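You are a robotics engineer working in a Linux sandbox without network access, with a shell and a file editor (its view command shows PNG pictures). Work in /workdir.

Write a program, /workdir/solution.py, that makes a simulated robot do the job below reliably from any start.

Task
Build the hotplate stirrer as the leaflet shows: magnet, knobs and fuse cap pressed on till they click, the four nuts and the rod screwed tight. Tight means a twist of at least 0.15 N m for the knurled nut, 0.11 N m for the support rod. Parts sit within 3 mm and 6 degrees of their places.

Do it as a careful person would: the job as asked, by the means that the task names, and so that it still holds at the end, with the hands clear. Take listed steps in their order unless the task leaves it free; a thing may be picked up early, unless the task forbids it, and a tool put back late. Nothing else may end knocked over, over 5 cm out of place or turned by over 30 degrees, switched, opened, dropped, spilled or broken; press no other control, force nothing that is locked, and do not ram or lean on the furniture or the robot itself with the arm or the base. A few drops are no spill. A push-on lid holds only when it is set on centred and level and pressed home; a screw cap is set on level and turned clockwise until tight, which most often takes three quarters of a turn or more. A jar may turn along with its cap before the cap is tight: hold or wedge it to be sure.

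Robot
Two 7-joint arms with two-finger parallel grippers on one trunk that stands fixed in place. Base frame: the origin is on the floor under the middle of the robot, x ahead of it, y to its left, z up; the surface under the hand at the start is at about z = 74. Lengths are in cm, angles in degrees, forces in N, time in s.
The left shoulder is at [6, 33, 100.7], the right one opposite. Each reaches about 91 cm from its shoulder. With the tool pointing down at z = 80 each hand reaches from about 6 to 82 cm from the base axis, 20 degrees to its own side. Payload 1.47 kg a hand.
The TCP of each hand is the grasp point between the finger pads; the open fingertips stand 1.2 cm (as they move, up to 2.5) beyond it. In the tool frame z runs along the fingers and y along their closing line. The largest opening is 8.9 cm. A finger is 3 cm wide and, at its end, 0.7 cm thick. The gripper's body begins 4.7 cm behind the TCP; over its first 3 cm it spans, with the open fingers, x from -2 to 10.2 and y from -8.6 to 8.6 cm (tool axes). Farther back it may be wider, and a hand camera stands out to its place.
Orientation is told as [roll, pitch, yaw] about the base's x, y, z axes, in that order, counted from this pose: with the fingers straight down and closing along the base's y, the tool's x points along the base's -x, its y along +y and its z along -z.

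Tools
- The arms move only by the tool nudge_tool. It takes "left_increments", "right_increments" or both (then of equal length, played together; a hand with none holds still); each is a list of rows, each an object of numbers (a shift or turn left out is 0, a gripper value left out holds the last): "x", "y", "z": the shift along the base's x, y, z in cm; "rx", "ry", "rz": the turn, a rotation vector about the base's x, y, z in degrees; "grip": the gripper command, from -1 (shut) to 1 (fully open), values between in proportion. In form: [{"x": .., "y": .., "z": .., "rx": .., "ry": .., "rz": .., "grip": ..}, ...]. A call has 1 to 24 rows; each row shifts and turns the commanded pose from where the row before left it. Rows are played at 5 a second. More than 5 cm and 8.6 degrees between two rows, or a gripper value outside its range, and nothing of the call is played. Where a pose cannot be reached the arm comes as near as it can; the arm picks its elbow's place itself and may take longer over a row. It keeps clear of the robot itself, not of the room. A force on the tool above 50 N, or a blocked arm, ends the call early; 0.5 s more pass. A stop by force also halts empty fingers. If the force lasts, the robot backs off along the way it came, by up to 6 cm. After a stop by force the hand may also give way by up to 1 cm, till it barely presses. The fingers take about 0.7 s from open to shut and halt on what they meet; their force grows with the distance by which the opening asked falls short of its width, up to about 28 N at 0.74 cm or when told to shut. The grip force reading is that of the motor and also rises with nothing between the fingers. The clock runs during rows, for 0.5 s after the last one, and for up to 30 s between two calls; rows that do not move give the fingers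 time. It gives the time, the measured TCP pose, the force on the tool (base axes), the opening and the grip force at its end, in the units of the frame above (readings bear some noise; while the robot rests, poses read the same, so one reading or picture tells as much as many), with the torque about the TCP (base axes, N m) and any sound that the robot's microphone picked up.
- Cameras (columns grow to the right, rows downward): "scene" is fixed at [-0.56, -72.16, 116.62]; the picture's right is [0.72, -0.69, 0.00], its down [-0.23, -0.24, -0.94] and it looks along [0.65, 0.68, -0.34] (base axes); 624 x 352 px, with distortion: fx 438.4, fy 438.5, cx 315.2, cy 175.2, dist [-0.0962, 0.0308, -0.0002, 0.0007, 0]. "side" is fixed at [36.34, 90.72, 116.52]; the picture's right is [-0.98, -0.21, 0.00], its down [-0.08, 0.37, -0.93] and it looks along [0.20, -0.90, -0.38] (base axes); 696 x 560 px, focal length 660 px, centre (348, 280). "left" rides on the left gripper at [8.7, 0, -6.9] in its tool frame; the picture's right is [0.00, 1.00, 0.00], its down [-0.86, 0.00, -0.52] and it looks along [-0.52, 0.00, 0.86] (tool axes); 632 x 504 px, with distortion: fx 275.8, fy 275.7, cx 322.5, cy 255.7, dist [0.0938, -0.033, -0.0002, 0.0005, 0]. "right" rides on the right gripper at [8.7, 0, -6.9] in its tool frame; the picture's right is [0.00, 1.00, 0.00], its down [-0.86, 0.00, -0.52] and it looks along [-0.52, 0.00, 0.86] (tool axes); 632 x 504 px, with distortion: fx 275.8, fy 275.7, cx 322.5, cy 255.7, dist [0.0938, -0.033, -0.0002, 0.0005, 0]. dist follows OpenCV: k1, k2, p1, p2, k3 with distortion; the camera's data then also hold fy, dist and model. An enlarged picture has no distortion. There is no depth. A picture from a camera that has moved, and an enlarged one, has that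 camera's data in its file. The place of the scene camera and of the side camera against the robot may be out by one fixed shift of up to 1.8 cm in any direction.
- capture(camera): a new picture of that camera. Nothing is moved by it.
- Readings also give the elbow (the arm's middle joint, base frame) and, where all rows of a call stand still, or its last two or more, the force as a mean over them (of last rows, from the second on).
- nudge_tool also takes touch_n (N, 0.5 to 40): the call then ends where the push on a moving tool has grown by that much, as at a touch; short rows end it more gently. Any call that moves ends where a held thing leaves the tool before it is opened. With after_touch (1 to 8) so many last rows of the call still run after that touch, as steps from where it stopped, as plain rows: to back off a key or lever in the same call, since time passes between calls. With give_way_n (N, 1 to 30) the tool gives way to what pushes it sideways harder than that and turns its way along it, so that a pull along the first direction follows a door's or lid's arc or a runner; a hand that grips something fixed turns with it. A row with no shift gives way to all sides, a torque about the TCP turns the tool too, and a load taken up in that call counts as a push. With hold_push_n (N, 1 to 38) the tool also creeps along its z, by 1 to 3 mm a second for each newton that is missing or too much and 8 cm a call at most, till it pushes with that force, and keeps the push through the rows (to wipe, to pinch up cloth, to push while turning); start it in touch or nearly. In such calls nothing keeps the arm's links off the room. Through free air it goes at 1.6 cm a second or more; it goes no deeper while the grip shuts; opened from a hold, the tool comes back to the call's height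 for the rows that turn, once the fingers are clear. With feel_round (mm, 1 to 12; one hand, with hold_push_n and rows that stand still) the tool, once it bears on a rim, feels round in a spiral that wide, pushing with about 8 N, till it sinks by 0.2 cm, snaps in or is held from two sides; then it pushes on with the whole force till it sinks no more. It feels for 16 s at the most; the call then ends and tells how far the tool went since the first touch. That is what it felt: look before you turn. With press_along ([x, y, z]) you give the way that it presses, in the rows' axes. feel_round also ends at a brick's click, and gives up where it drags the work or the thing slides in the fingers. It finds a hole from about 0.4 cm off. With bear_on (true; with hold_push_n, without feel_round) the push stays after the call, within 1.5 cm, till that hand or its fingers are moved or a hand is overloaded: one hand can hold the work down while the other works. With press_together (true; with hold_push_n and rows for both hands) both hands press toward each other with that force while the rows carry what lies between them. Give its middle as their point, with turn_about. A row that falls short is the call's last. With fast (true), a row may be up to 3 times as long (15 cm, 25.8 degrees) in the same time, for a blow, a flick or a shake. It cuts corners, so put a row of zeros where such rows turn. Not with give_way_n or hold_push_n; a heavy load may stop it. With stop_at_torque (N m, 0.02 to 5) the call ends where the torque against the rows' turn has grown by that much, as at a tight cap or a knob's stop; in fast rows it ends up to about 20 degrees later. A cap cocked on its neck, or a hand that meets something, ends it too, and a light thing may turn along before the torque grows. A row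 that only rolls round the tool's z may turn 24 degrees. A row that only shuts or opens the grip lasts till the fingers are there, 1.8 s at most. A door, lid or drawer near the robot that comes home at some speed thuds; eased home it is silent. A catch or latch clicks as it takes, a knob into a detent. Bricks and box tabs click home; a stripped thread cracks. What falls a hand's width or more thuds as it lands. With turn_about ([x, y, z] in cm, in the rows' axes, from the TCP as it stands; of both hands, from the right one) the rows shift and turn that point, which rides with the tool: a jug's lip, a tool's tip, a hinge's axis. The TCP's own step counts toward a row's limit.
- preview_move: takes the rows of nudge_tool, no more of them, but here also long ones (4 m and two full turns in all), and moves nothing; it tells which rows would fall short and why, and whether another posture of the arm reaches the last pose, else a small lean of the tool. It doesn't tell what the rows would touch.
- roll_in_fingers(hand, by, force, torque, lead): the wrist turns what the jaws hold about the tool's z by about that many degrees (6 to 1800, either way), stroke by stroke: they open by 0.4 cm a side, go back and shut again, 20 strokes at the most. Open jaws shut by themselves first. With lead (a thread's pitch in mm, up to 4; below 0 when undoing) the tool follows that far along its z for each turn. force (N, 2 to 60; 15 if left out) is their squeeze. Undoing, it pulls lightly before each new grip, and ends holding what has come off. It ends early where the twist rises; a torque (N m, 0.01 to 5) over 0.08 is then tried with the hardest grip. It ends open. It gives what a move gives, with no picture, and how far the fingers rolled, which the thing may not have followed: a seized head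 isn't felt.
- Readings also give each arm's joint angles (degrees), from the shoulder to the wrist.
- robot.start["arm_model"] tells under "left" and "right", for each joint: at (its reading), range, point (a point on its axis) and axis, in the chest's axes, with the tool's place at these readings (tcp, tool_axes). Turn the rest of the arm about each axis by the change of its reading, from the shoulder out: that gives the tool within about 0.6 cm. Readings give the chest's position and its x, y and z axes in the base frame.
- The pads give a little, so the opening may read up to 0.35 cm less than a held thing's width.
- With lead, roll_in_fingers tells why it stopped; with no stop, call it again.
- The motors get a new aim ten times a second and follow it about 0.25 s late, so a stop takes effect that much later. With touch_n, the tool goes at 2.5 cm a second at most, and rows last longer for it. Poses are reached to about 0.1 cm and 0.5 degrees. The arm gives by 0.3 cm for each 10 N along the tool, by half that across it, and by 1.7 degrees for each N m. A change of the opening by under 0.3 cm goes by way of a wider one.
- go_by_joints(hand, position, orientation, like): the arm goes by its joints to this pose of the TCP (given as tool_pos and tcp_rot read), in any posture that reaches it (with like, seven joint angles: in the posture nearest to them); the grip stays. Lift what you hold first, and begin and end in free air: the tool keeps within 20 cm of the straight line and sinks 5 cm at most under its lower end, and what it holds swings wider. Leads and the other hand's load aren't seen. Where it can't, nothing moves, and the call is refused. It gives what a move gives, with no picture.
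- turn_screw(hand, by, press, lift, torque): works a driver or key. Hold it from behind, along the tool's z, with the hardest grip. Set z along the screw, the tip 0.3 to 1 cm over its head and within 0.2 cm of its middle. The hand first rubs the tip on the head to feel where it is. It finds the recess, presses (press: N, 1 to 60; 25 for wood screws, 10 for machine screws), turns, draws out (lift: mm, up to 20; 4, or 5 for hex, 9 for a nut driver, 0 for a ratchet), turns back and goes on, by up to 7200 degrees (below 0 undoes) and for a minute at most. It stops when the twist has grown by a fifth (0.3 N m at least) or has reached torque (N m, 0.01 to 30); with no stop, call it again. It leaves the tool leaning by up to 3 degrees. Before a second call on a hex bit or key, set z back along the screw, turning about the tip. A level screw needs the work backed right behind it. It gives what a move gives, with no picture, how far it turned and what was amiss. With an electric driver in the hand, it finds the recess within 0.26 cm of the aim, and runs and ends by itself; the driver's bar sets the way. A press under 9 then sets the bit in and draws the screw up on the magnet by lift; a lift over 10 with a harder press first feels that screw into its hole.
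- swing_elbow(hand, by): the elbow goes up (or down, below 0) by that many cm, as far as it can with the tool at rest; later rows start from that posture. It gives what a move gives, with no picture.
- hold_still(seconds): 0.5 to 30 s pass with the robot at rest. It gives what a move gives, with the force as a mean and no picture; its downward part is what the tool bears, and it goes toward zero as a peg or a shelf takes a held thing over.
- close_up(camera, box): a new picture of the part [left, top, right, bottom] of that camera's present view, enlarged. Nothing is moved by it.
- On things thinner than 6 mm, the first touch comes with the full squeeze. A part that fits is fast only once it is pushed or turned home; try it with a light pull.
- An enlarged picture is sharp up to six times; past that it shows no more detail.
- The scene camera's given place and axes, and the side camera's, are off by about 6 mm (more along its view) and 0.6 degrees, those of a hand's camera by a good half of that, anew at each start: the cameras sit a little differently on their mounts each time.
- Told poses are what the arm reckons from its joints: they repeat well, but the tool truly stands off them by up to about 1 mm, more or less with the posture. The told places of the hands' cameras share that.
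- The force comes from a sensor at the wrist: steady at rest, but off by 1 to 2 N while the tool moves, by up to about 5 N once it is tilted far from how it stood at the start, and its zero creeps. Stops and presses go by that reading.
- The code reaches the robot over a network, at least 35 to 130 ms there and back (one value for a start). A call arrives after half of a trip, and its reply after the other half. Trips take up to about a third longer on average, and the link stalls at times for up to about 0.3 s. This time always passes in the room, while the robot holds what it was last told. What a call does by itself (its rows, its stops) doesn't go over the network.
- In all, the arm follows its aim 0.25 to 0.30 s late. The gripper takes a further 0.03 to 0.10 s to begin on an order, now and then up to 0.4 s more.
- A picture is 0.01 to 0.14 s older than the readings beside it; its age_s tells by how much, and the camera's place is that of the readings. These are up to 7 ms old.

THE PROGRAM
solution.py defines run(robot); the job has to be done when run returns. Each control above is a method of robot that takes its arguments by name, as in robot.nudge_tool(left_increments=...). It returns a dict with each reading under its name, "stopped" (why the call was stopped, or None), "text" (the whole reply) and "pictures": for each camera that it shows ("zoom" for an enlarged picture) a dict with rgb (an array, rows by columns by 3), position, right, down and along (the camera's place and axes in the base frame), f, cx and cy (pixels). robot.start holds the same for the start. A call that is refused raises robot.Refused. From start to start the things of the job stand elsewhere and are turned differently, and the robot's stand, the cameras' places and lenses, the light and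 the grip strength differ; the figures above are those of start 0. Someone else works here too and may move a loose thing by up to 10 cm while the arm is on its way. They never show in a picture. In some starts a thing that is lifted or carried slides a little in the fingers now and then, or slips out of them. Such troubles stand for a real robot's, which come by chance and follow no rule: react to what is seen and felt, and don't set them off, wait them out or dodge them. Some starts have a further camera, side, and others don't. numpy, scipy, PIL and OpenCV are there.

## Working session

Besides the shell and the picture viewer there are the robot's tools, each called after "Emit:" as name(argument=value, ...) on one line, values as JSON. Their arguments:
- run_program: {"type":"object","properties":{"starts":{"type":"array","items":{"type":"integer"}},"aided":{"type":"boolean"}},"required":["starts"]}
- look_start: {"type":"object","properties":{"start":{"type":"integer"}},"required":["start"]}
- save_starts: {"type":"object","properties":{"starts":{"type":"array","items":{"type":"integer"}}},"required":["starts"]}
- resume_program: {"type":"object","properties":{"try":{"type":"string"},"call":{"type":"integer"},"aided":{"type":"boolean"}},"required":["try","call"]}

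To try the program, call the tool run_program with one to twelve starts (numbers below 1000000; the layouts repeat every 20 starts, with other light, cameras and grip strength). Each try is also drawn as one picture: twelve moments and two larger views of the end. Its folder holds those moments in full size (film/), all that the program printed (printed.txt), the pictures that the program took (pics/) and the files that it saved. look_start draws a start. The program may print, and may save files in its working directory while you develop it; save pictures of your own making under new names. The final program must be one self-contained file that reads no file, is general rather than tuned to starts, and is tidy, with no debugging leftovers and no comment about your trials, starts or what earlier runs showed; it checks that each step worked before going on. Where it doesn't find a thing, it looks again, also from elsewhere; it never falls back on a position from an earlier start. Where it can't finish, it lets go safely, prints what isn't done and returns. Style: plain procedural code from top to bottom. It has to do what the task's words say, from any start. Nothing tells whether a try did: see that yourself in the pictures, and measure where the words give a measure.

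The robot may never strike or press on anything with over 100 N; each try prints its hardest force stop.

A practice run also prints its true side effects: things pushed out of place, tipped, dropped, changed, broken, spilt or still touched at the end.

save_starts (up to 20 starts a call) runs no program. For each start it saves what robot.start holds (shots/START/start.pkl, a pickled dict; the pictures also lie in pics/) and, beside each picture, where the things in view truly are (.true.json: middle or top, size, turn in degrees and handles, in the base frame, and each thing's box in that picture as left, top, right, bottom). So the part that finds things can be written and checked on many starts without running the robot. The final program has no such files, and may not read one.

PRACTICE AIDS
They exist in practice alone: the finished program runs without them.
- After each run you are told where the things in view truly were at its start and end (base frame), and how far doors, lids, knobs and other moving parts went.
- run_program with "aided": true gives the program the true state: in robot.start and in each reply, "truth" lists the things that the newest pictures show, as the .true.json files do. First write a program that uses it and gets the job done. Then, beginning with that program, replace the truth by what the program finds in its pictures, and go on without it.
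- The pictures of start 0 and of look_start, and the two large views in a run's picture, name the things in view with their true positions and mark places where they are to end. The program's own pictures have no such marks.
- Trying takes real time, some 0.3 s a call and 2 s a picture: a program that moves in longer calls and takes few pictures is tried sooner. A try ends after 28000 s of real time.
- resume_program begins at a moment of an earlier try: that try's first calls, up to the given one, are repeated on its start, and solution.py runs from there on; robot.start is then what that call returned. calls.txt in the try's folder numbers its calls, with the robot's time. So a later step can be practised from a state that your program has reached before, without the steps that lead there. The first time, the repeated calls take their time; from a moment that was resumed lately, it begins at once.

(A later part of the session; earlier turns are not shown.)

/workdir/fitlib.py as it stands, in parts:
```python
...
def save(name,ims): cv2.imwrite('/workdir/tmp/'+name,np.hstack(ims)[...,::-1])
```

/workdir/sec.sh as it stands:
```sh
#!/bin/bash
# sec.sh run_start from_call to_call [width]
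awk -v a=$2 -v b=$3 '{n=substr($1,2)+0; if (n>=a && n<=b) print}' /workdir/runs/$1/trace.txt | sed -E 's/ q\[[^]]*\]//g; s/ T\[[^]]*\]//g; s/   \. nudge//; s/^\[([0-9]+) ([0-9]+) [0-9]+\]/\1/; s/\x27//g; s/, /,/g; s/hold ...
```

```bash
cd /workdir; ./sec.sh 026_start177 0 75 260 | grep -v '^[0-9]* [0-9]* {' | head -60; echo ...; ./sec.sh 026_start177 178 316 260 | head -90
```

```text
0 set_housing
1  14  r [56.79,-56.64,103.85] [-0.1,0.3,-55.1] F[-0.1,0.2,-0.2] w8.88/0  
1 ease right
2    . go_by 0 {hand: right,position: [56.8,-56.7,104.0],orientation: [0.0,0.0,-55.0]} r [56.79,-56.66,104.03] [0.2,0.1,-54.8] F[-0.1,0.0,0.1] w8.88/0  
3  2  r [56.72,-56.66,103.98] [-0.1,-0.3,-55.4] F[-0.1,0.2,0.1] w8.88/0  
4  6  l [38.0,22.99,104.04] [-0.1,-0.1,-2.2] F[0.2,-0.2,0.1] w8.88/0  
7  9  l [60.06,22.94,103.95] [0.1,0.4,4.3] F[0.0,0.2,0.1] w8.88/0  
9  5  l [59.9,23.05,104.04] [-6.8,-24.5,5.9] F[-0.2,-0.2,-0.2] w8.88/0  
11  13  l [56.74,56.64,104.05] [0.1,0.1,55.2] F[-0.3,-0.1,0.4] w8.88/0  
12  14  r [37.95,-23.01,103.99] [-0.2,0.1,2.4] F[-0.1,0.1,-0.1] w8.88/0  
15  9  r [60.08,-23.02,103.93] [-0.1,0.3,-4.4] F[-0.1,0.1,0.0] w8.88/0  
17  5  r [60.0,-23.06,104.05] [7.2,-24.0,-5.8] F[0.1,-0.1,-0.5] w8.88/0  
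18 survey plates mat(55,21) parts mat(55,-36) tray(83,47) tray(82,-63) leaflet(79,-12) housing(58,-7) top(63,12) shield(47,30) heater(63,29) rod(48,9) fuse(51,16) board(52,-43) panel(72,-44) magnet(67,-32) red knob(54,-20) blue knob(48,-53) nut(60,-26) nut(40,
19  7  r [58.01,-6.79,96.71] [-0.1,-0.5,6.5] F[-0.2,0.4,0.1] w8.88/0  
21  9  r [58.02,-6.74,96.82] [-0.1,0.1,-53.2] F[-0.2,0.5,0.2] w8.88/0  
22 inspect #1 housing [58.05 -6.74 78.65] yaw -3.0 tilt 0.0 support 0.73 moved [ 0.04  0.08 -0.1 ] TRUE [58.1,-6.8,78.7] -3 T0
22 housing_place [-12.  -1.] cpu 1.7
23  9  r [40.01,-10.88,85.93] [0.0,0.1,-47.2] F[0.0,0.3,0.3] w8.88/0  
25  10  r [40.19,-10.89,85.95] [0.0,0.1,13.0] F[-0.1,0.3,0.1] w8.88/0  
26 inspect #2 nut [ 40.31 -10.82  74.56] yaw -60.4 tilt 0.0 support 0.97 moved [ 0.17  0.1  -0.34] 
26 set_aside nut
26 plan right cost 0.5 lean 0 drop 0.00 take [ 40.32 -10.82  76.71] w40 put [ 53.5  -26.5   77.31] w38 cpu 0.1
26 pick nut
27  4  r [40.28,-10.84,80.15] [0.2,0.2,-7.6] F[0.1,0.4,0.3] w3.28/0  
28  1  r [40.39,-10.82,80.25] [-0.2,-0.4,-7.5] F[-0.2,0.3,0.0] w3.28/0  
29  1  r [40.31,-10.81,80.29] [-0.2,0.1,-7.5] F[-0.1,0.4,0.1] w3.28/0  
30  1  r [40.26,-10.88,80.11] [0.3,0.2,-7.5] F[-0.1,0.3,-0.1] w3.28/0  
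31  10 {touch_n: 4} r [40.38,-10.74,76.73] [0.2,-0.3,-8.0] F[0.0,0.0,0.2] w3.28/0  
32  1  r [40.37,-10.83,76.73] [-0.3,0.2,-7.4] F[0.1,0.3,0.1] w3.28/0  
33  1  r [40.27,-10.81,76.76] [0.3,-0.3,-7.4] F[0.2,0.2,0.0] w3.28/0  
34  1  r [40.34,-10.84,76.62] [-0.4,0.2,-8.0] F[-0.2,0.2,0.0] w3.28/0  
35  1  r [40.35,-10.84,76.62] [-0.3,0.2,-8.0] F[-0.1,0.03,0.11] w2.04/28  
35 lift
36  5 {touch_n: 9} r [40.34,-10.8,78.58] [-0.4,0.2,-7.9] F[0.0,0.0,-0.3] w2.04/28  
36 set_down
37  10  r [53.47,-26.5,84.31] [0.0,-0.1,-29.8] F[0.1,0.1,0.0] w2.04/28  
38  3  r [53.55,-26.53,79.33] [0.0,0.0,-30.3] F[0.0,0.3,-0.1] w2.04/28  
39  1  r [53.42,-26.53,79.31] [0.0,-0.1,-29.8] F[0.1,0.3,-0.1] w2.04/28  
40  1  r [53.56,-26.42,79.3] [0.0,0.0,-29.8] F[0.0,0.2,-0.2] w2.04/28  
41  1  r [53.53,-26.52,79.39] [0.4,0.2,-30.3] F[0.0,0.0,0.0] w2.04/28  
42  14 {touch_n: 3} r [53.49,-26.55,77.25] [0.4,0.2,-30.3] F[0.2,0.1,0.2] w2.04/28  
42 let_go
43  1  r [53.49,-26.56,77.25] [0.4,0.2,-30.3] F[0.02,0.22,0.23] w2.76/0  
44  4  r [53.48,-26.53,81.23] [0.4,0.1,-30.3] F[0.0,0.2,0.0] w2.76/0  
45  9  r [35.34,-11.8,86.29] [-0.1,0.0,-13.9] F[0.0,0.1,0.2] w2.76/0  
47  10  r [35.3,-11.68,86.3] [-0.2,0.1,-74.1] F[0.0,0.2,0.2] w2.76/0  
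48 inspect #3 cap [ 34.82 -12.86  75.12] yaw 0.3 tilt 87.8 support 0.36 moved [-0.49 -1.12 -0.18] TRUE [40.9,-4.7,75.0] -25 T0
49  5  r [35.75,-2.42,86.84] [0.3,0.1,-64.0] F[-0.3,0.3,0.4] w2.76/0  
51  9  r [35.76,-2.46,86.73] [0.0,-0.2,-4.3] F[0.0,0.3,0.1] w2.76/0  
52 inspect #4 spacer [35.79 -2.24 75.01] yaw -0.0 tilt 0.0 support 0.92 moved [ 0.05  0.19 -0.79] TRUE [35.8,-2.3,75.0] 152 T0
52 set_aside spacer
52 plan right cost 1.0 lean 0 drop 0.00 take [35.79 -2.23 77.54] w56 put [ 42.   -23.    78.14] w46 cpu 0.1
52 pick spacer
53  3  r [35.78,-2.23,81.04] [-0.3,0.2,-9.5] F[0.0,0.3,0.4] w2.76/0  
54  11 {touch_n: 4} r [35.8,-2.23,77.51] [-0.1,0.0,-9.7] F[0.0,0.2,0.2] w2.76/0  
55  1  r [35.83,-2.24,77.53] [-0.1,-0.1,-9.7] F[-0.05,0.26,0.34] w1.48/28  
55 lift
56  5 {touch_n: 9} r [35.79,-2.23,79.55] [-0.1,-0.1,-9.7] F[0.0,0.3,-0.2] w1.48/28  
56 set_down
57  9  r [42.07,-23.1,80.09] [0.2,0.1,-30.2] F[-0.1,0.5,0.1] w1.48/28  
...
178 seen_home #18 motor [48.19 -8.04 77.51] yaw -79.0 tilt 0.5 support 0.85 moved [0.05 0.01 0.06] TRUE [48.3,-8.2,77.5] 41 T0
178 DONE motor
178 build_in (cap,11.31,-5,7.5,9.0,16)
179  24  r [46.24,1.96,87.86] [-19.3,-2.5,127.9] F[0.5,0.2,-0.8] w5.08/0  
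180  6  r [45.74,4.86,87.82] [-16.7,-19.0,86.4] F[0.5,0.1,-0.9] w5.08/0  
181  2  r [45.53,4.81,85.21] [-16.8,-18.9,86.6] F[0.7,0.1,-0.9] w5.08/0  
183  4  r [43.52,2.83,91.57] [-16.8,-18.9,86.6] F[0.4,0.4,-1.1] w5.08/0  
184 inspect #19 cap [48.44  8.82 76.06] yaw -129.3 tilt 48.2 support 0.97 moved [-0.56  0.74  0.76] TRUE [37.9,-18.7,1.0] 51 T180
184 plan None cpu 0.2
184 set_aside cap
184 plan None cpu 9.4
184 TROUBLE in build_in RuntimeError(the cap cannot be taken where it is)
184 recover
184 let_go
185  1  r [43.54,2.84,91.69] [-16.8,-18.9,86.6] F[0.43,0.13,-0.96] w5.80/0  
186  4  r [42.31,1.68,95.26] [-16.8,-18.9,86.6] F[0.3,0.3,-0.8] w5.80/0  
186 build_in (cap,11.31,-5,7.5,9.0,16)
187  5  r [45.13,5.56,86.0] [-12.8,-21.6,77.2] F[0.4,0.2,-0.8] w5.80/0  
189  17  r [48.42,8.85,101.09] [0.0,0.2,134.1] F[0.0,0.3,-0.4] w5.80/0  
190 inspect #20 cap [48.25  9.11 75.07] yaw -59.5 tilt 0.0 support 0.81 moved [-0.19  0.29 -0.99] TRUE [37.9,-18.7,1.0] 51 T180
190 plan None cpu 0.9
190 set_aside cap
190 plan None cpu 25.7
190 TROUBLE in build_in RuntimeError(the cap cannot be taken where it is)
190 recover
190 let_go
191  1  r [48.41,8.85,101.11] [0.0,0.2,134.5] F[0.08,0.22,-0.33] w6.48/0  
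192  4  r [48.4,8.83,105.06] [0.0,0.2,134.5] F[-0.1,0.4,-0.4] w6.48/0  
192 build_in (cap,11.31,-5,7.5,9.0,16)
193  24  r [45.8,6.41,105.07] [19.3,0.6,-47.1] F[0.4,0.2,-0.7] w6.48/0  
194  7  r [45.06,5.75,105.06] [16.4,-18.9,2.1] F[0.4,0.3,-1.0] w6.48/0  
195  10  r [44.9,5.75,85.08] [17.0,-18.9,1.8] F[0.4,0.2,-0.8] w6.48/0  
197  4  r [42.91,3.73,91.4] [16.6,-19.1,2.4] F[0.4,0.1,-1.1] w6.48/0  
198 inspect #21 cap [48.45  8.94 75.99] yaw -158.8 tilt 46.2 support 0.98 moved [ 0.2  -0.17  0.92] TRUE [37.9,-18.7,1.0] 51 T180
198 plan None cpu 0.2
198 set_aside cap
198 plan None cpu 10.1
198 TROUBLE in build_in RuntimeError(the cap cannot be taken where it is)
198 recover
198 let_go
199  1  r [42.82,3.76,91.4] [16.6,-19.1,2.4] F[0.37,0.1,-0.97] w7.20/0  
200  4  r [41.63,2.57,95.01] [16.6,-19.1,2.4] F[0.1,0.0,-1.2] w7.20/0  
200 build_in (cap,11.31,-5,7.5,9.0,16)
201  5  r [45.22,5.74,86.04] [9.0,-23.2,22.5] F[0.2,0.0,-0.9] w7.20/0  
203  24  r [48.46,9.0,100.95] [0.2,-0.2,-95.4] F[0.0,0.1,-0.7] w7.20/0  
204 inspect #22 cap [48.42  8.8  76.63] yaw -120.6 tilt 0.0 support 0.97 moved [-0.04 -0.14  0.63] TRUE [37.9,-18.7,1.0] 51 T180
204 plan None cpu 0.7
204 set_aside cap
204 plan None cpu 31.8
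204 TROUBLE in build_in RuntimeError(the cap cannot be taken where it is)
204 recover
204 let_go
205  1  r [48.46,8.99,100.98] [0.2,-0.2,-95.4] F[0.08,0.23,-0.47] w7.88/0  
206  4  r [48.43,8.94,104.9] [0.2,-0.2,-95.4] F[0.0,0.3,-0.6] w7.88/0  
206 build_in (cap,11.31,-5,7.5,9.0,16)
207  5  r [48.44,8.85,94.9] [-0.3,0.2,-105.0] F[-0.1,0.2,-0.4] w7.88/0  
209  10  r [48.44,8.81,94.98] [0.0,-0.1,-165.4] F[-0.1,0.1,-0.4] w7.88/0  
210 inspect #23 cap [48.42  8.78 76.64] yaw 0.2 tilt 0.0 support 0.98 moved [-0.01 -0.08 -0.26] TRUE [37.9,-18.7,1.0] 51 T180
210 plan None cpu 0.0
210 set_aside cap
210 plan None cpu 29.9
210 TROUBLE in build_in RuntimeError(the cap cannot be taken where it is)
210 recover
210 let_go
211  1  r [48.44,8.82,94.98] [0.0,-0.1,-165.8] F[0.09,0.36,-0.67] w8.60/0  
212  4  r [48.46,8.85,98.96] [0.0,0.0,-165.8] F[0.1,0.1,-1.0] w8.60/0  
212 build_in (cap,11.31,-5,7.5,9.0,16)
213  12  r [48.44,8.87,94.86] [0.0,0.0,-85.0] F[0.2,0.2,-0.5] w8.60/0  
215  9  r [48.47,8.77,94.89] [0.1,0.0,-25.8] F[0.2,0.4,-0.9] w8.60/0  
216 inspect #24 cap [48.43  8.78 76.62] yaw 59.3 tilt 0.0 support 0.98 moved [-0.01 -0.05 -0.28] TRUE [37.9,-18.7,1.0] 51 T180
216 plan None cpu 0.8
216 set_aside cap
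216 plan left cost 6.4 lean 35 drop 0.24 take [48.82  9.89 78.71] w260 put [45.44 14.98 77.65] w302 cpu 29.8
216 pick cap
217  24  r [56.71,-56.76,104.08] [0.1,0.2,-95.0] F[0.0,0.1,-0.7] w8.60/0  
218  18  l [49.62,11.72,81.63] [-0.2,-34.9,-111.9] F[-0.5,0.1,-0.1] w3.32/0  
219  1  l [49.55,11.87,81.54] [-0.2,-34.9,-111.9] F[-0.3,0.0,0.1] w3.32/0  
220  1  l [49.65,11.64,81.64] [0.6,-35.2,-112.4] F[-0.5,0.0,0.1] w3.32/0  
221  1  l [49.53,11.77,81.54] [-0.2,-34.9,-111.9] F[-0.7,0.0,0.1] w3.32/0  
222  10 {touch_n: 4} l [48.77,9.86,78.7] [-0.2,-34.9,-111.9] F[-0.6,-0.3,0.0] w3.32/0  
223  1  l [48.84,9.89,78.78] [0.0,-35.1,-112.0] F[0.14,-0.35,0.29] w2.20/28  
223 lift
224  5 {touch_n: 9} l [48.85,9.86,80.74] [-0.1,-35.0,-112.0] F[-0.7,-0.2,-1.6] w2.20/28  
224 set_down
225  15  l [45.33,15.04,100.73] [0.0,-35.2,-59.9] F[-0.6,-0.2,-1.8] w2.20/28  
226  10  l [45.54,14.93,79.72] [0.0,-35.2,-60.0] F[-0.5,-0.3,-1.6] w2.20/28  
227  1  l [45.43,15.02,79.65] [0.3,-34.7,-60.2] F[-0.6,-0.1,-2.0] w2.20/28  
228  14 {touch_n: 3} l [45.43,14.95,78.49] [0.3,-34.8,-60.2] F[-0.8,0.0,-0.2] w2.20/28 STOP 11 (left hand): the force on the tool changed by as much as was asked; the  
228 let_go
229  1  l [45.43,14.95,78.49] [0.3,-34.8,-60.2] F[-0.68,-0.25,-0.16] w2.92/0  
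```

View /workdir/runs/026_start177/film.png

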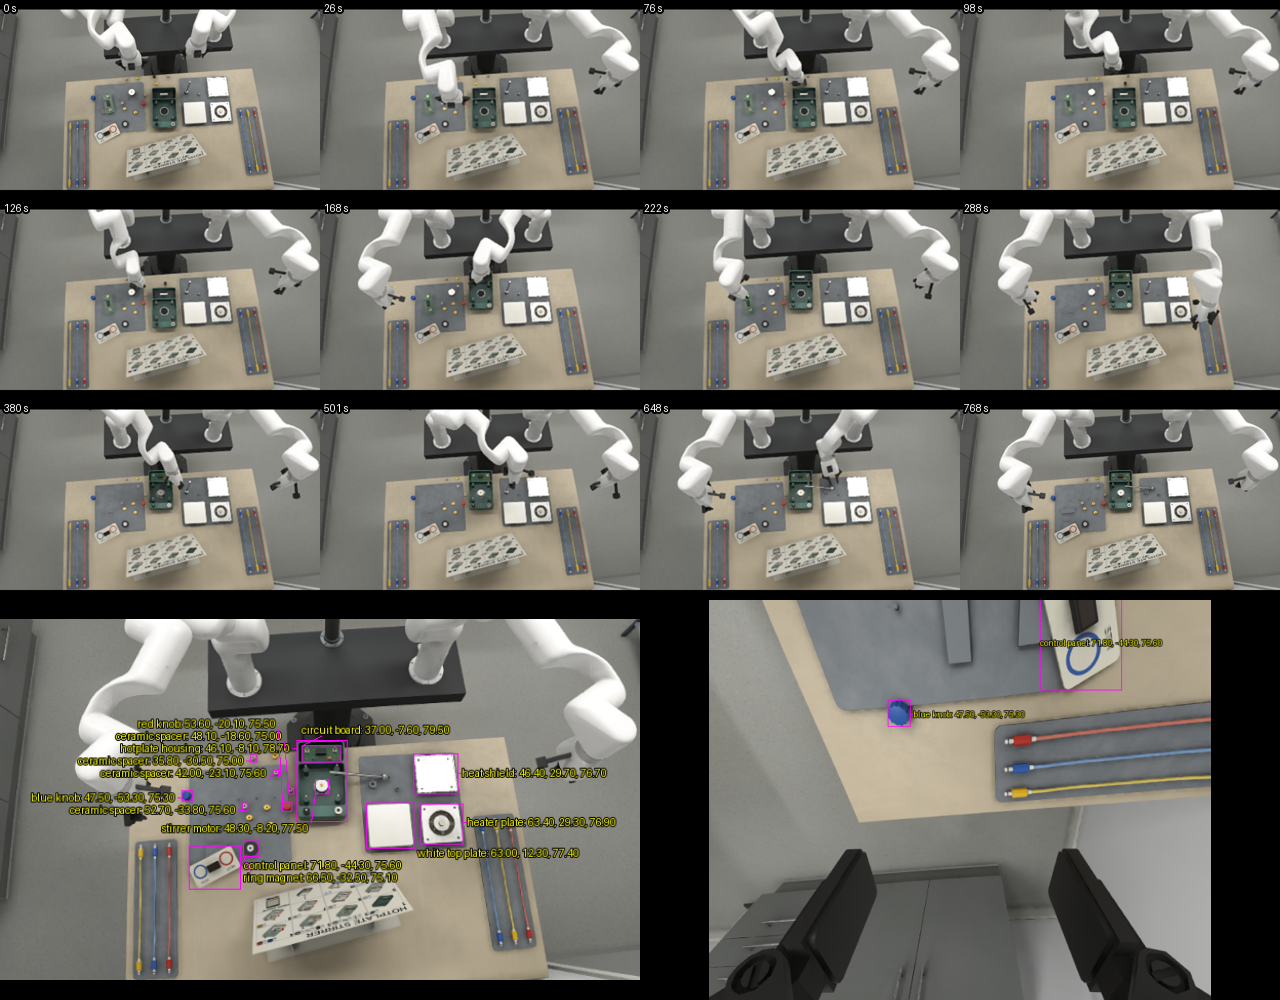

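```bash
cd /workdir; cat src/30_find.py; ls runs/026_start177/pics | head -20; grep -m1 survey runs/026_start177/trace.txt
```

```text
# ---------------------------------------------------------------- finding things in pictures

# The ranges of L, a and b that a colour has once the light is evened out.
COLOURS = {
    'table': ((45, -4, 8), (80, 4, 17)), 'mat': ((36, -4, -9), (62, 3, -1.5)), 'paper': ((48, -6, -1), (100, 3, 7.5)),
    'white': ((72, -6, -3), (100, 4, 10.5)), 'black': ((0, -4, -7), (32, 5, 5)), 'red': ((15, 24, 5), (70, 90, 42)),
    'blue': ((10, -10, -90), (70, 40, -24)), 'gold': ((20, -9, 19), (100, 18, 90)), 'green': ((15, -90, 7), (70, -16, 60)),
    'teal': ((3, -25, -7), (60, -4.5, 6)), 'bright': ((69, -6, 1), (100, 4, 11))}

# For each kind: its colour, how high over the table that lies, and the ranges of its patch's narrow and wide side.
PATCHES = {
    'housing': ('teal', 3.5, (13, 26), (20, 38)),
    'board': ('green', 1.2, (4, 7.5), (9, 15.5)), 'panel': ('white', 1.2, (6, 9.5), (11, 17.5)),
    'magnet': ('black', 1.1, (4.1, 5.8), (4.3, 7)),
    'red knob': ('red', 1.3, (2.2, 4), (2.7, 6)), 'blue knob': ('blue', 1.3, (2.2, 4), (2.7, 6)),
    'nut': ('gold', 0.9, (1.1, 2.9), (1.8, 4)), 'cap': ('black', 1.3, (1.7, 3.1), (1.9, 5)),
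    'spacer': ('bright', 1.8, (0.8, 2.3), (1.1, 4.2))}

# Where the other things belong on their mat.
ON_MAT = {'top': (8.5, -8.5, 2.2), 'shield': (-8.5, 8.5, 2.2), 'heater': (8.5, 8.5, 2.2), 'rod': (-5.8, -12.5, MAT),
          'fuse': (-4.0, -4.5, MAT)}

# The smallest turn about its z after which a thing is the same again; 0 for round things.
SYMMETRY = {'housing': 360, 'board': 360, 'panel': 360, 'shield': 90, 'heater': 90, 'top': 90}
REVERSIBLE = ('spacer', 'nut')
HOLLOW = ('cap', 'red knob', 'blue knob')

CHART = np.stack(np.meshgrid(np.arange(10, 120, 0.5), np.arange(-85, 85, 0.5), TABLE + 0.3, indexing='ij'), -1)[:, :, 0]


def tip_reach(width):
    """How far the fingertips stand beyond the TCP at an opening."""
    return np.sqrt(5.5 ** 2 - (width / 2 - 0.89) ** 2) - 2.96


def finger_shape(width):
    """Both fingers in the tool frame, with the edges that the hand's camera sees."""
    tip, lines, blocks = tip_reach(width), [], []
    for side in (-1, 1):
        y = lambda beyond: side * (width / 2 + beyond)
        lines += [(1.567, y(0.7), tip - 0.15, 1.567, y(0.7), tip - 1.0), (1.567, y(0.25), tip, 1.567, y(0.55), tip),
                  (1.1, y(0), tip + 0.12, -1.1, y(0), tip + 0.12), (-1.474, y(0), tip - 0.5, -1.474, y(0), tip - 3.4),
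                  (0.76, y(1.4), tip - 1.5, 0.76, y(1.4), tip - 3.0)]
        for half, thick, start, end in ((1.55, 0.7, 3.6, 0), (0.8, 1.4, 4.5, 1.0), (1.0, 2.5, 5.5, 3.4)):
            blocks.append((-half, half, *sorted((y(0), y(thick))), tip - start, tip - end))
        blocks.append((-1.3, 1.3, *sorted((side * 1.0, side * (4.5 + 0.4 * width))), -6.5, tip - 5.0))
    return dict(step=0.1, rough=0.02, lines=lines, blocks=blocks)


def camera_error(view, width):
    """How a hand's camera sits off its told place, from a view of the fingers given in the tool frame."""
    shape = dict(finger_shape(width), blocks=[])
    guesses = scan(view, shape, [pose_of([0, 0, z]) for z in np.arange(-1.2, 1.25, 0.1)], 1.3, 0.06)
    seen, support = best_fit([view], shape, best_of(guesses, 4), [0.4, 0.4, 0.4, 0.3, 0.3, 0.3], 0.08)
    # The pads' visible edges lie a little behind the ends of the fingers.
    true_camera = shifted(np.linalg.inv(seen) @ view['camera'], [0.05, 0, -0.28])
    return np.linalg.inv(view['camera']) @ true_camera, support


def table_tint(views):
    """The table's colour in one camera, scaled to a green of 1."""
    pixels = np.concatenate([cv2.blur(view['rgb'], (5, 5))[::4, ::4].reshape(-1, 3) for view in views]).astype(float)
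    warmth = (pixels[:, 0] - pixels[:, 2]) / (pixels.sum(1) + 1)
    pale = (pixels.min(1) > 60) & (warmth < 0.17)
    warm = pixels[pale & (warmth > np.percentile(warmth[pale], 85))]
    return np.median(warm / warm[:, 1:2], 0).astype(np.float32)


def sort_colours(view, tint):
    """Adds to a view the mask of each colour, and the mask of all that the hand does not cover."""
    rows, columns = view['rgb'].shape[:2]
    grid = np.stack(np.meshgrid(np.arange(2, columns, 4), np.arange(2, rows, 4)), -1)
    ground = on_level(view, grid, TABLE).reshape(-1, 3)
    covered = behind(*view['hidden_by'][0], ground, view['camera'][:3, 3], 0.25).reshape(grid.shape[:2])
    view['open'] = cv2.resize(np.uint8(~covered), (columns, rows), interpolation=cv2.INTER_NEAREST)
    rgb = cv2.GaussianBlur(view['rgb'].astype(np.float32), (0, 0), 0.7) / tint
    ratios, green = rgb[..., ::2] / (rgb[..., 1:2] + 0.5), rgb[..., 1]
    table = (np.abs(ratios - 1).max(2) < 0.035) * (green > 60) * view['open']
    mat = (np.abs(ratios - [0.89, 1.21]).max(2) < 0.035) * (green > 45) * view['open'] * 0.1
    sums = np.dstack([green * (table + mat / 0.74) + 0.015, table + mat + 0.0001]).astype(np.float32)
    sums = cv2.resize(cv2.GaussianBlur(cv2.resize(sums, (40, 32), interpolation=cv2.INTER_AREA), (0, 0), 4), (columns, rows))
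    even = rgb * (sums[..., 1] / sums[..., 0])[..., None] * np.float32([170, 160, 140]) / 255
    lab = cv2.cvtColor(np.clip(even, 0, 1), cv2.COLOR_RGB2Lab)
    view['masks'] = {name: ((lab >= low) & (lab <= high)).all(2) * view['open'] for name, (low, high) in COLOURS.items()}
    view['warmth'] = lab[..., 2]
    view['masks']['bright'] &= lab[..., 0] > cv2.medianBlur(np.uint8(lab[..., 0]), 31) + 7


def patches_of(view, kind):
    """The middle of each patch in a view that has the colour and the size of a kind."""
    colour, height, narrow, wide = PATCHES[kind]
    size = 9 if kind == 'housing' else 3
    mask = cv2.morphologyEx(view['masks'][colour], cv2.MORPH_CLOSE, np.ones((size, size), np.uint8))
    cv2.drawContours(mask, cv2.findContours(mask, cv2.RETR_EXTERNAL, cv2.CHAIN_APPROX_NONE)[0], -1, 1, -1)
    mask = cv2.morphologyEx(mask, cv2.MORPH_OPEN, np.ones((5, 5) if narrow[0] > 1.5 else (3, 3), np.uint8))
    found = []
    for contour in cv2.findContours(mask, cv2.RETR_EXTERNAL, cv2.CHAIN_APPROX_NONE)[0]:
        points = on_level(view, contour[:, 0], TABLE + height)[:, :2].astype(np.float32)
        (x, y), (a, b), angle = cv2.minAreaRect(points)
        sized = narrow[0] < min(a, b) < narrow[1] and wide[0] < max(a, b) < wide[1]
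        if sized and cv2.contourArea(points) > 0.45 * a * b and gap((x, y), view['camera'][:3, 3]) < 60:
            found.append(np.array([x, y, TABLE + height]))
    return found


def motors_in(view):
    """The middle of each place in a view that has the motor's outline, with brass in the centre."""
    places = CHART[::12, ::12].reshape(-1, 3)
    places = places[in_picture(view, project(view, places)[0], -20) & (gap(places.T, view['camera'][:3, 3]) < 55)]
    spots = [[0, 0, 3.1]] + [1.4 * direction(way) + [0, 0, 3.0] for way in range(0, 360, 45)]
    found = []
    for pose in best_of(scan(view, SHAPES['motor'], [pose_of(place) for place in places], 3.1, 0.2), 10):
        warmth = sample(cv2.blur(view['warmth'], (3, 3)), project(view, carry(pose, spots))[0][None])[0]
        if warmth[0] > np.median(warmth[1:]) + 3 and np.median(warmth[1:]) < 4:
            found.append(middle_of('motor', pose))
    return found


def chart_of(views):
    """For table, mat and paper: in what share of the views each cell of the chart has that colour."""
    sums = 0
    for view in views:
        pixels = project(view, CHART)[0]
        layers = np.dstack([view['masks'][name] for name in ('table', 'mat', 'paper')] + [view['open']])
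        sums = sums + sample(layers.astype(np.float32), pixels) * in_picture(view, pixels)[..., None]
    return dict(zip(('table', 'mat', 'paper'), np.moveaxis(sums[..., :3] / np.maximum(sums[..., 3:], 0.5), 2, 0)))


def best_rectangle(chart, colour, depth, width, allowed):
    """The pose at which a rectangle of a colour stands out best from the table, and how well (0 to 1)."""
    best = (None, 0.0)
    for yaw in range(-20, 21, 2):
        cells = local(flat_pose(0, 0, 0, yaw), np.stack(np.meshgrid(*[np.arange(-26, 26.1, 0.5)] * 2, 0, indexing='ij'), -1))
        outside = (np.abs(cells[:, :, 0, :2]) - [depth / 2, width / 2]).max(2)
        kernel = -np.sign(outside) * (np.abs(outside) < 2)
        scores = cv2.filter2D(chart[colour] - chart['table'], -1, kernel / np.abs(kernel).sum(), borderType=cv2.BORDER_CONSTANT)
        cell = np.unravel_index((scores * allowed).argmax(), scores.shape)
        if scores[cell] > best[1]:
            best = (flat_pose(*CHART[cell][:2], TABLE, yaw), scores[cell])
    return best


def stances(kind):
    """The ways in which a loose thing may be turned."""
    if kind in SYMMETRY:
        return [turn([0, 0, yaw]) for yaw in (range(-60, 61, 4) if kind == 'housing' else range(0, SYMMETRY[kind], 4))]
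    steepest = 0 if kind in ('fuse', 'rod') else 36 if kind in ('motor', 'magnet') else 90
    return [turn([0, 0, way]) @ turn([0, tilt, 0]) for tilt in range(0, steepest + 1, 18)
            for way in np.linspace(0, 360, max(1, int(20 * np.sin(np.radians(tilt)))), endpoint=False)]


def measure(views, kind, middle, span):
    """The pose of a thing whose middle lies within a span of the given point, and the share of its edges found."""
    shape = SHAPES[kind]
    step = max(0.6 * shape['step'], span / 15)
    guesses = [centred(kind, middle, axes) for axes in stances(kind)]
    guesses = best_of(scan_together(views, shape, guesses, span, step), 4)
    stands = kind in ('housing', 'fuse', 'rod')
    if not stands:
        tips = [np.eye(3)] + [turn(7 * direction(way)) for way in range(0, 360, 60)]
        guesses = [centred(kind, middle_of(kind, guess), tip @ guess[:3, :3]) for guess in guesses for tip in tips]
        guesses = best_of(scan_together(views, shape, guesses, 0.8, max(0.08, 0.5 * shape['step'])), 4)
    slack = [0.7, 0.7, 0.7, 0.2, 0.2, 4] if stands else [0.7, 0.7, 0.7, 10, 10, 10]
    pose, support = best_fit(views, shape, guesses, slack, 1.3 * step)
    if support < 0.85 and BOUNDS[kind][1] > 2:
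        # The height is what the pictures tell least well, so other heights along the line of sight are tried too.
        sight = pose[:3, 3] - np.mean([view['camera'][:3, 3] for view in views], 0)
        guesses = [shifted(start, rise * sight / sight[2]) for start in (pose, guesses[0]) for rise in (-1.2, -0.8, -0.4, 0, 0.4, 0.8, 1.2)]
        guesses = best_of(scan_together(views, shape, guesses, 0.6, 0.15), 3) + guesses[:7]
        pose, support = best_fit(views, shape, guesses, slack, 0.4)
    if tilt_of(pose) < 25:
        level = centred(kind, middle_of(kind, pose), turn([0, 0, heading(pose[:3, 0])]))
        level, level_support = fit(views, shape, level, [0.3, 0.3, 0.3, 0.01, 0.01, 2], 0.1 if tilt_of(pose) < 1.5 else 0.25)
        if tilt_of(pose) < (1.5 if kind in SYMMETRY else 4) or level_support > support - 0.05:
            return level, level_support
    return pose, support


def end_for_end(kind, pose):
    return centred(kind, middle_of(kind, pose), pose[:3, :3] @ turn([180, 0, 0]))


def right_way_round(views, kind, pose):
    """The pose of a hollow thing with its closed end as its top; the open end has a dark middle."""
    radius, height = BOUNDS[kind][[1, 5]]
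    ends = [pose, end_for_end(kind, pose)]
    eyes = [(local(end, view['camera'][:3, 3]) - [0, 0, height], view, index) for view in views for index, end in enumerate(ends)]
    _, view, index = max(eyes, key=lambda eye: eye[0][2] / np.linalg.norm(eye[0]))
    circles = [[size * direction(way) + [0, 0, height] for way in range(0, 360, 15)] for size in (0.15, 0.85 * radius)]
    middle, rim = np.median(sample(view['lab'], project(view, carry(ends[index], circles))[0])[..., 0], 1)
    return ends[index if middle > 0.55 * rim else 1 - index]


def covered(things, view, point, margin=0.15):
    """Whether a known thing other than a mat stands at a point, or in front of it."""
    eye = view['camera'][:3, 3]
    beyond = point + (point - eye) * 0.9 / np.linalg.norm(point - eye)
    return any(behind(dict(blocks=[BOUNDS[thing['kind']]]) if thing['kind'] in SYMMETRY else SHAPES[thing['kind']],
                      thing['pose'], [beyond], eye, margin)[0] for thing in things if not thing['kind'].endswith('mat'))


def showing(views, point, count):
    """The few views that show a point largest."""
    def size(view):
        pixel, scale = project(view, point)
        shown = in_picture(view, pixel, 2 * scale) and view['open'][int(pixel[1]), int(pixel[0])]
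        return -scale * shown
    return [view for view in sorted(views, key=size)[:count] if size(view) < 0]


def hints_of(view, kind, things):
    """The points in a view at which the middle of a thing of a kind may lie."""
    if kind in PATCHES:
        hints = patches_of(view, kind)
    elif kind in ON_MAT:
        mats = [thing['pose'] for thing in things if thing['kind'] == 'plates mat']
        hints = [middle_of(kind, mat @ pose_of(ON_MAT[kind])) for mat in mats]
    else:
        hints = motors_in(view)
    return [hint for hint in hints if kind in ON_MAT or not covered(things, view, hint)]


def sightings(views, kind, things):
    """The poses at which things of a kind seem to be, apart from the known things; the likeliest first."""
    radius = BOUNDS[kind][1]
    groups = []
    for view in views:
        for hint in hints_of(view, kind, things):
            group = next((group for group in groups if gap(group[0][1], hint) < radius + 0.8), None)
            if group is None:
                groups.append(group := [])
            group.append((project(view, hint)[1] ** 2, hint))
    results = []
    for group in groups:
        weights, hints = zip(*group)
        middle = np.average(hints, 0, weights)
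        seen_in = showing(views, middle, 3)
        if not seen_in:
            continue
        if radius > 2 or kind == 'rod':
            pose, merit = measure(seen_in, kind, middle, 3.0 if kind == 'housing' else 1.5)
        else:
            pose = centred(kind, middle, np.eye(3))
            merit = min(1.0, sum(weights) / sum(project(view, middle)[1] ** 2 for view in seen_in)) + 0.01 * len(hints)
        if merit > 0.3 and pose[2, 3] > TABLE - 1.2:
            results.append((merit, pose))
    return sorted(results, key=lambda result: -result[0])


def find_furniture(views, chart):
    """The mats, the trays and the leaflet, as far as the views show them."""
    x, y = CHART[..., 0], CHART[..., 1]
    papered = cv2.blur(chart['paper'], (71, 19)) > 0.6
    things = []
    for kind, colour, depth, width, allowed in (
            ('plates mat', 'mat', 33, 33, (x > 35) & (y > 5)), ('parts mat', 'mat', 33, 33, (x > 35) & (y < -5)),
            ('tray', 'mat', 42.6, 14, (x > 55) & (y > 35)), ('tray', 'mat', 42.6, 14, (x > 55) & (y < -35)),
            ('leaflet', 'paper', 12, 42, (x > 60) & (x < 104) & (np.abs(y) < 25) & papered)):
        pose, contrast = best_rectangle(chart, colour, depth, width, allowed)
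        if contrast > 0.2:
            pose = pose @ pose_of([-depth / 2 if kind == 'leaflet' else 0, 0, 0])
            things.append(dict(kind=kind, pose=fit(views, SHAPES[kind], pose, [1.5, 1.5, 0.01, 0.01, 0.01, 3], 1.0)[0]))
    return things
000_left.json
000_left.png
000_right.json
000_right.png
000_scene.json
000_scene.png
000_side.json
000_side.png
006_zoom.json
006_zoom.png
007_zoom.json
007_zoom.png
010_zoom.json
010_zoom.png
012_zoom.json
012_zoom.png
016_zoom.json
016_zoom.png
017_zoom.json
017_zoom.png
[18 28 97] survey plates mat(55,21) parts mat(55,-36) tray(83,47) tray(82,-63) leaflet(79,-12) housing(58,-7) top(63,12) shield(47,30) heater(63,29) rod(48,9) fuse(51,16) board(52,-43) panel(72,-44) magnet(67,-32) red knob(54,-20) blue knob(48,-53) nut(60,-26) nut(40,-11) nut(57,-33) nut(35,-23) cap(35,-12) spacer(53,-34) spacer(36,-2) spacer(36,-31) spacer(48,-19) calibrated {'left': np.float32(0.9765625), 'right': np.float32(0.9621182)} cpu 25.7
```

```bash
cd /workdir; cat src/20_fit.py
```

```text
# ---------------------------------------------------------------- poses

def turn(vector):
    """Rotation matrix of a rotation vector."""
    return Rotation.from_rotvec(np.array(vector, float), degrees=True).as_matrix()


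def turn_vector(matrix):
    return Rotation.from_matrix(matrix).as_rotvec(degrees=True)


def pose_of(position, axes=np.eye(3)):
    pose = np.eye(4)
    pose[:3, :3], pose[:3, 3] = axes, position
    return pose


def flat_pose(x, y, z, yaw=0.0):
    return pose_of([x, y, z], turn([0, 0, yaw]))


def shifted(pose, shift):
    return pose_of(pose[:3, 3] + shift, pose[:3, :3])


def carry(pose, points):
    """Points given in the frame of a pose, in the base frame."""
    return np.asarray(points, float) @ pose[:3, :3].T + pose[:3, 3]


def local(pose, points):
    """Points of the base frame, in the frame of a pose."""
    return (np.asarray(points, float) - pose[:3, 3]) @ pose[:3, :3]


def heading(vector):
    return np.degrees(np.arctan2(vector[1], vector[0]))


def direction(angle):
    return np.array([np.cos(np.radians(angle)), np.sin(np.radians(angle)), 0.0])


def tilt_of(pose):
    return np.degrees(np.arccos(np.clip(pose[2, 2], -1, 1)))


def wrapped(angle, period=360.0):
    return (angle + period / 2) % period - period / 2


def gap(a, b):
    """Distance of two points, seen from above."""
    return np.hypot(a[0] - b[0], a[1] - b[1])


def middle_of(kind, pose):
    return carry(pose, [0, 0, BOUNDS[kind][5] / 2])


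def centred(kind, middle, axes):
    """The pose of a thing with these axes whose middle is at the given point."""
    return pose_of(middle - axes[:, 2] * BOUNDS[kind][5] / 2, axes)


def upright_along(axis):
    """Axes with z along the given one and y level."""
    return turn([0, 0, heading(axis)]) @ turn([0, np.degrees(np.arccos(np.clip(axis[2], -1, 1))), 0])


# ---------------------------------------------------------------- fitting shapes to pictures

def make_view(picture, mount_error=np.eye(4)):
    """A picture with its camera's pose, corrected by how the camera really sits."""
    told = pose_of(picture['position'], np.column_stack([picture['right'], picture['down'], picture['along']]))
    told[:3, :3] = Rotation.from_matrix(told[:3, :3]).as_matrix()
    rgb = np.asarray(picture['rgb'], np.uint8)
    lab = cv2.cvtColor(rgb.astype(np.float32) / 255, cv2.COLOR_RGB2Lab) * np.float32([1, 1.3, 1.3])
    return dict(camera=told @ mount_error, f=picture['f'], centre=np.array([picture['cx'], picture['cy']]),
                rgb=rgb, lab=cv2.GaussianBlur(lab, (0, 0), 1.0), hidden_by=[])


def project(view, points):
    """Pixels of points, and the pixels that a cm spans there."""
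    seen = local(view['camera'], points)
    scale = view['f'] / np.maximum(seen[..., 2], 1.0)
    return seen[..., :2] * scale[..., None] + view['centre'], scale


def on_level(view, pixels, z):
    """Where the rays through pixels meet the level z."""
    flat = (np.asarray(pixels, float) - view['centre']) / view['f']
    rays = np.concatenate([flat, np.ones_like(flat[..., :1])], -1) @ view['camera'][:3, :3].T
    eye = view['camera'][:3, 3]
    return eye + rays * ((z - eye[2]) / np.minimum(rays[..., 2:], -1e-3))


def sample(image, pixels):
    """Image values at a two-dimensional array of pixels."""
    return cv2.remap(image, pixels.astype(np.float32), None, cv2.INTER_LINEAR, borderMode=cv2.BORDER_REPLICATE)


def in_picture(view, pixels, border=3):
    rows, columns = view['rgb'].shape[:2]
    return ((pixels > border) & (pixels < [columns - 1 - border, rows - 1 - border])).all(-1)


def behind(shape, pose, points, eye, margin):
    """Which points the solids of a shape, grown by a margin, hide from the eye."""
    start = local(pose, points)
    ray = local(pose, eye) - start + 1e-9
    length = np.linalg.norm(ray, axis=1)
    hidden = np.zeros(len(start), bool)
    for x0, x1, y0, y1, z0, z1 in shape.get('blocks', ()):
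        a = (np.array([x0, y0, z0]) - margin - start) / ray
        b = (np.array([x1, y1, z1]) + margin - start) / ray
        enter = np.maximum(np.minimum(a, b).max(1), 0.3 / length)
        hidden |= enter < np.minimum(np.maximum(a, b).min(1), 1)
    for x, y, radius, z0, z1 in shape.get('posts', ()):
        off = start[:, :2] - [x, y]
        square = (ray[:, :2] ** 2).sum(1)
        middle = -(off * ray[:, :2]).sum(1) / square
        half = np.sqrt(np.maximum(middle ** 2 - ((off ** 2).sum(1) - (radius + margin) ** 2) / square, 0))
        a, b = (z0 - margin - start[:, 2]) / ray[:, 2], (z1 + margin - start[:, 2]) / ray[:, 2]
        enter = np.maximum(np.maximum(middle - half, np.minimum(a, b)), 0.3 / length)
        hidden |= enter < np.minimum(np.minimum(middle + half, np.maximum(a, b)), 1)
    return hidden


def outline(shape, eye):
    """Points and tangents along all the edges of a shape, for an eye given in the shape's frame."""
    step = shape['step']
    lines = [(np.array(line[:3], float), np.array(line[3:], float)) for line in shape.get('lines', ())]
    points, tangents = [], []
    for x, y, radius, z in shape.get('rings', ()):
        angle = np.linspace(0, 2 * np.pi, max(16, int(6.3 * radius / step)), endpoint=False)
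        points.append(np.column_stack([x + radius * np.cos(angle), y + radius * np.sin(angle), 0 * angle + z]))
        tangents.append(np.column_stack([-np.sin(angle), np.cos(angle), 0 * angle]))
    for x0, x1, y0, y1, z, corner in shape.get('frames', ()):
        lines += [(np.array([x0 + corner, y, z]), np.array([x1 - corner, y, z])) for y in (y0, y1)]
        lines += [(np.array([x, y0 + corner, z]), np.array([x, y1 - corner, z])) for x in (x0, x1)]
    for x, y, radius, z0, z1 in shape.get('posts', ()):
        toward = eye[:2] - [x, y]
        spread = np.degrees(np.arccos(min(1.0, radius / (np.hypot(*toward) + 1e-6))))
        for side in (-1, 1):
            foot = np.array([x, y, 0]) + radius * direction(heading(toward) + side * spread)
            lines.append((foot + [0, 0, z0], foot + [0, 0, z1]))
    for a, b in lines:
        count = max(3, int(np.linalg.norm(b - a) / step))
        points.append(a + np.outer((np.arange(count) + 0.5) / count, b - a))
        tangents.append(np.tile((b - a) / np.linalg.norm(b - a), (count, 1)))
    return np.concatenate(points), np.concatenate(tangents)


def visible_edges(view, shape, pose):
    """The edge points of a shape that a view can show, in the base frame, with their normals in the picture."""
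    eye = view['camera'][:3, 3]
    points, tangents = outline(shape, local(pose, eye))
    points, tangents = carry(pose, points), tangents @ pose[:3, :3].T
    pixels = project(view, points)[0]
    shown = in_picture(view, pixels) & ~behind(shape, pose, points, eye, -0.03)
    for other, other_pose in view['hidden_by']:
        shown &= ~behind(other, other_pose, points, eye, 0.1)
    along = project(view, points + 0.01 * tangents)[0] - pixels
    normals = along[:, ::-1] * [1, -1] / (np.linalg.norm(along, axis=1, keepdims=True) + 1e-12)
    return points[shown], normals[shown], shown


def nearest_edges(view, points, normals, reach):
    """For each point, how far along its normal the likeliest edge lies (cm), and how clear that edge is (0 to 1)."""
    pixels, scale = project(view, points)
    half = int(np.clip(2 * reach * np.median(scale), 3, 60))
    steps = np.arange(-half - 1, half + 2)
    line = pixels[:, None] + steps[:, None] * normals[:, None]
    across = 1.5 * normals[:, None, ::-1] * [1, -1]
    profile = (sample(view['lab'], line - across) + sample(view['lab'], line) + sample(view['lab'], line + across)) / 3
    slope = np.linalg.norm(profile[:, 2:] - profile[:, :-2], axis=2) / 2
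    before, here, after = slope[:, :-2], slope[:, 1:-1], slope[:, 2:]
    nearness = np.exp(-0.5 * (steps[2:-2] / np.maximum(reach * scale, 1.5)[:, None]) ** 2)
    merit = np.where((here >= before) & (here > after), here / (here + 1.5) * nearness, 0)
    pick = np.arange(len(points)), merit.argmax(1)
    bend = np.maximum(2 * here[pick] - before[pick] - after[pick], 1e-6)
    offset = steps[2:-2][pick[1]] + np.clip((after[pick] - before[pick]) / (2 * bend), -0.5, 0.5)
    clear = np.clip((here[pick] - 0.25) / 0.6, 0, 1) * (merit[pick] > 0)
    return offset / scale, clear


def edge_pulls(view, shape, pose, reach):
    """The edge points that a view shows; along what, how far and how surely it pulls each; and which lie on an edge."""
    points, normals, _ = visible_edges(view, shape, pose)
    if len(points) < 6:
        return np.zeros((0, 3)), np.zeros((0, 3)), np.zeros(0), np.zeros(0), np.zeros(0)
    offset, clear = nearest_edges(view, points, normals, reach)
    seen = local(view['camera'], points)
    push = np.column_stack([normals, -(normals * seen[:, :2]).sum(1) / seen[:, 2]]) @ view['camera'][:3, :3].T
    grain = max(shape['rough'], 0.8 / np.median(project(view, points)[1]))
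    weight = clear / (1 + (offset / max(reach, grain)) ** 2) ** 2 / (1.5 * grain) ** 2
    return points, push, offset, weight, clear * (np.abs(offset) < 1.3 * grain)


def fit(views, shape, guess, slack, reach=0.3, axes=np.eye(3)):
    """Moves a shape onto the edges in the views. Gives its pose, and the share of its edges that were found.

    slack tells how far the pose may be off the guess: three shifts and three turns, along the given axes.
    """
    pose = guess.copy()
    frame = np.kron(np.eye(2), axes.T)
    stiffness = frame.T @ np.diag(1 / np.r_[slack[:3], np.radians(slack[3:])] ** 2) @ frame
    for width in np.r_[np.geomspace(reach, shape['rough'], 7), [shape['rough']] * 2]:
        strain = np.r_[pose[:3, 3] - guess[:3, 3], np.radians(turn_vector(pose[:3, :3] @ guess[:3, :3].T))]
        points, push, offset, weight, found = map(np.concatenate, zip(*[edge_pulls(view, shape, pose, width) for view in views]))
        rows = np.column_stack([push, np.cross(points - pose[:3, 3], push)])
        step = np.linalg.solve(stiffness + rows.T @ (rows * weight[:, None]), rows.T @ (weight * offset) - stiffness @ strain)
        pose = pose_of(pose[:3, 3] + step[:3], turn(np.degrees(step[3:])) @ pose[:3, :3])
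    return pose, (np.mean(found) if len(found) >= 15 else 0.0)


def best_fit(views, shape, guesses, slack, reach):
    return max((fit(views, shape, guess, slack, reach) for guess in guesses), key=lambda result: result[1])


def fit_with_camera(views, shape, pose, certainty):
    """Fits a level shape of known height together with the camera's seat on its hand, which the views then take on.

    certainty is the inverse of the seat's covariance in the tool frame. Gives the pose and the new certainty.
    """
    strain = np.zeros(6)
    for width in np.geomspace(0.3, shape['rough'], 6):
        matrix, vector = np.eye(9), np.r_[-certainty @ strain, 0, 0, 0]
        matrix[:6, :6] = certainty
        for view in views:
            points, push, offset, weight, _ = edge_pulls(view, shape, pose, width)
            inner, against = local(view['tool'], points), -push @ view['tool'][:3, :3]
            rows = np.column_stack([against, np.cross(inner, against), push[:, :2], np.cross(points - pose[:3, 3], push)[:, 2]])
            weight = weight * 15 / max(len(points), 15)
            matrix, vector = matrix + rows.T @ (rows * weight[:, None]), vector + rows.T @ (weight * offset)
        step = np.linalg.solve(matrix, vector)
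        strain += step[:6]
        pose = pose_of(pose[:3, 3] + [step[6], step[7], 0], turn([0, 0, np.degrees(step[8])]) @ pose[:3, :3])
        for view in views:
            view['camera'] = view['tool'] @ pose_of(step[:3], turn(np.degrees(step[3:6]))) @ np.linalg.solve(view['tool'], view['camera'])
    return pose, np.linalg.inv(np.linalg.inv(matrix)[:6, :6])


def edge_field(view, blur):
    """The direction of the edges at each pixel, as a doubled angle, smeared over some pixels."""
    lab = cv2.GaussianBlur(view['lab'], (0, 0), max(0.5, blur / 3))
    dx, dy = cv2.Sobel(lab, -1, 1, 0, scale=0.125), cv2.Sobel(lab, -1, 0, 1, scale=0.125)
    xx, yy, xy = (dx * dx).sum(2), (dy * dy).sum(2), (dx * dy).sum(2)
    field = np.dstack([xx - yy, 2 * xy]) / (xx + yy + 0.5)[..., None]
    return cv2.GaussianBlur(field, (0, 0), blur)


def scan(view, shape, guesses, span, step):
    """Slides each guess over a level grid; gives the best place of each as (score, pose)."""
    scale = project(view, guesses[0][:3, 3])[1]
    field = edge_field(view, max(0.7, 0.5 * step * scale))
    ticks = np.arange(-span, span + step / 2, step)
    shifts = np.array([[x, y, 0] for x in ticks for y in ticks])
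    results = []
    for guess in guesses:
        points, normals, _ = visible_edges(view, shape, guess)
        if len(points) < 10:
            results.append((0.0, guess))
            continue
        few = slice(None, None, 1 + len(points) // 200)
        points, normals = points[few], normals[few]
        pixels = project(view, points + shifts[:, None])[0]
        doubled = np.column_stack([normals[:, 0] ** 2 - normals[:, 1] ** 2, 2 * normals[:, 0] * normals[:, 1]])
        scores = ((sample(field, pixels) * doubled).sum(2) * in_picture(view, pixels)).mean(1)
        results.append((scores.max(), shifted(guess, shifts[scores.argmax()])))
    return results


def best_of(results, count):
    """The poses of the best few (score, pose) pairs."""
    return [pose for _, pose in sorted(results, key=lambda result: -result[0])[:count]]


def scan_together(views, shape, guesses, span, step):
    """Scans every view, and sets each guess where the rays to its best places meet."""
    middle = np.array([0, 0, bounds_of(shape)[5] / 2])
    results = []
    for guess, found in zip(guesses, zip(*[scan(view, shape, guesses, span, step) for view in views])):
        matrix = np.diag([0, 0, 0.002])
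        vector = matrix @ carry(guess, middle)
        for view, (_, pose) in zip(views, found):
            ray = carry(pose, middle) - view['camera'][:3, 3]
            across = np.eye(3) - np.outer(ray, ray) / (ray @ ray)
            matrix, vector = matrix + across, vector + across @ carry(pose, middle)
        shift = np.linalg.solve(matrix, vector) - carry(guess, middle)
        results.append((np.mean([score for score, _ in found]), shifted(guess, shift)))
    return results
```

```bash
cd /workdir; cat mont.py | head -20; python3 -c "
from PIL import Image
ims=[Image.open('runs/026_start177/pics/%03d_zoom.png'%i) for i in (6,7,10,12,16,17)]
W,H=ims[0].size
s=Image.new('RGB',(W*3,H*2))
for i,m in enumerate(ims): s.paste(m,((i%3)*W,(i//3)*H))
s.save('tmp/a.png')"; ls runs/026_start177/pics | sed -n 21,50p | tr '\n' ' '
```

```text
import sys,glob,os
from PIL import Image, ImageDraw
def mont(fs,out='tmp/m.png',cols=3,scale=1.0,rot=True):
    w,h=int(632*scale),int(504*scale)
    W=Image.new('RGB',(w*min(cols,len(fs)),h*((len(fs)+cols-1)//cols)))
    for i,f in enumerate(fs):
        m=Image.open(f).convert('RGB')
        if rot: m=m.rotate(180)
        s=min(w/m.width,h/m.height); m=m.resize((int(m.width*s),int(m.height*s)),Image.LANCZOS)
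        ImageDraw.Draw(m).text((3,3),os.path.basename(f),fill='yellow')
        W.paste(m,((i%cols)*w,(i//cols)*h))
    W.save(out)
if __name__=='__main__':
    a=sys.argv[1:]; kw={}
    while '=' in a[0]:
        k,v=a.pop(0).split('='); kw[k]=v if k=='out' else eval(v)
    mont(a,**kw)
020_zoom.json 020_zoom.png 022_zoom.json 022_zoom.png 025_zoom.json 025_zoom.png 027_zoom.json 027_zoom.png 030_zoom.json 030_zoom.png 032_zoom.json 032_zoom.png 057_zoom.json 057_zoom.png 060_zoom.json 060_zoom.png 063_zoom.json 063_zoom.png 065_zoom.json 065_zoom.png 091_zoom.json 091_zoom.png 093_zoom.json 093_zoom.png 098_zoom.json 098_zoom.png 101_zoom.json 101_zoom.png 104_zoom.json 104_zoom.png 
```

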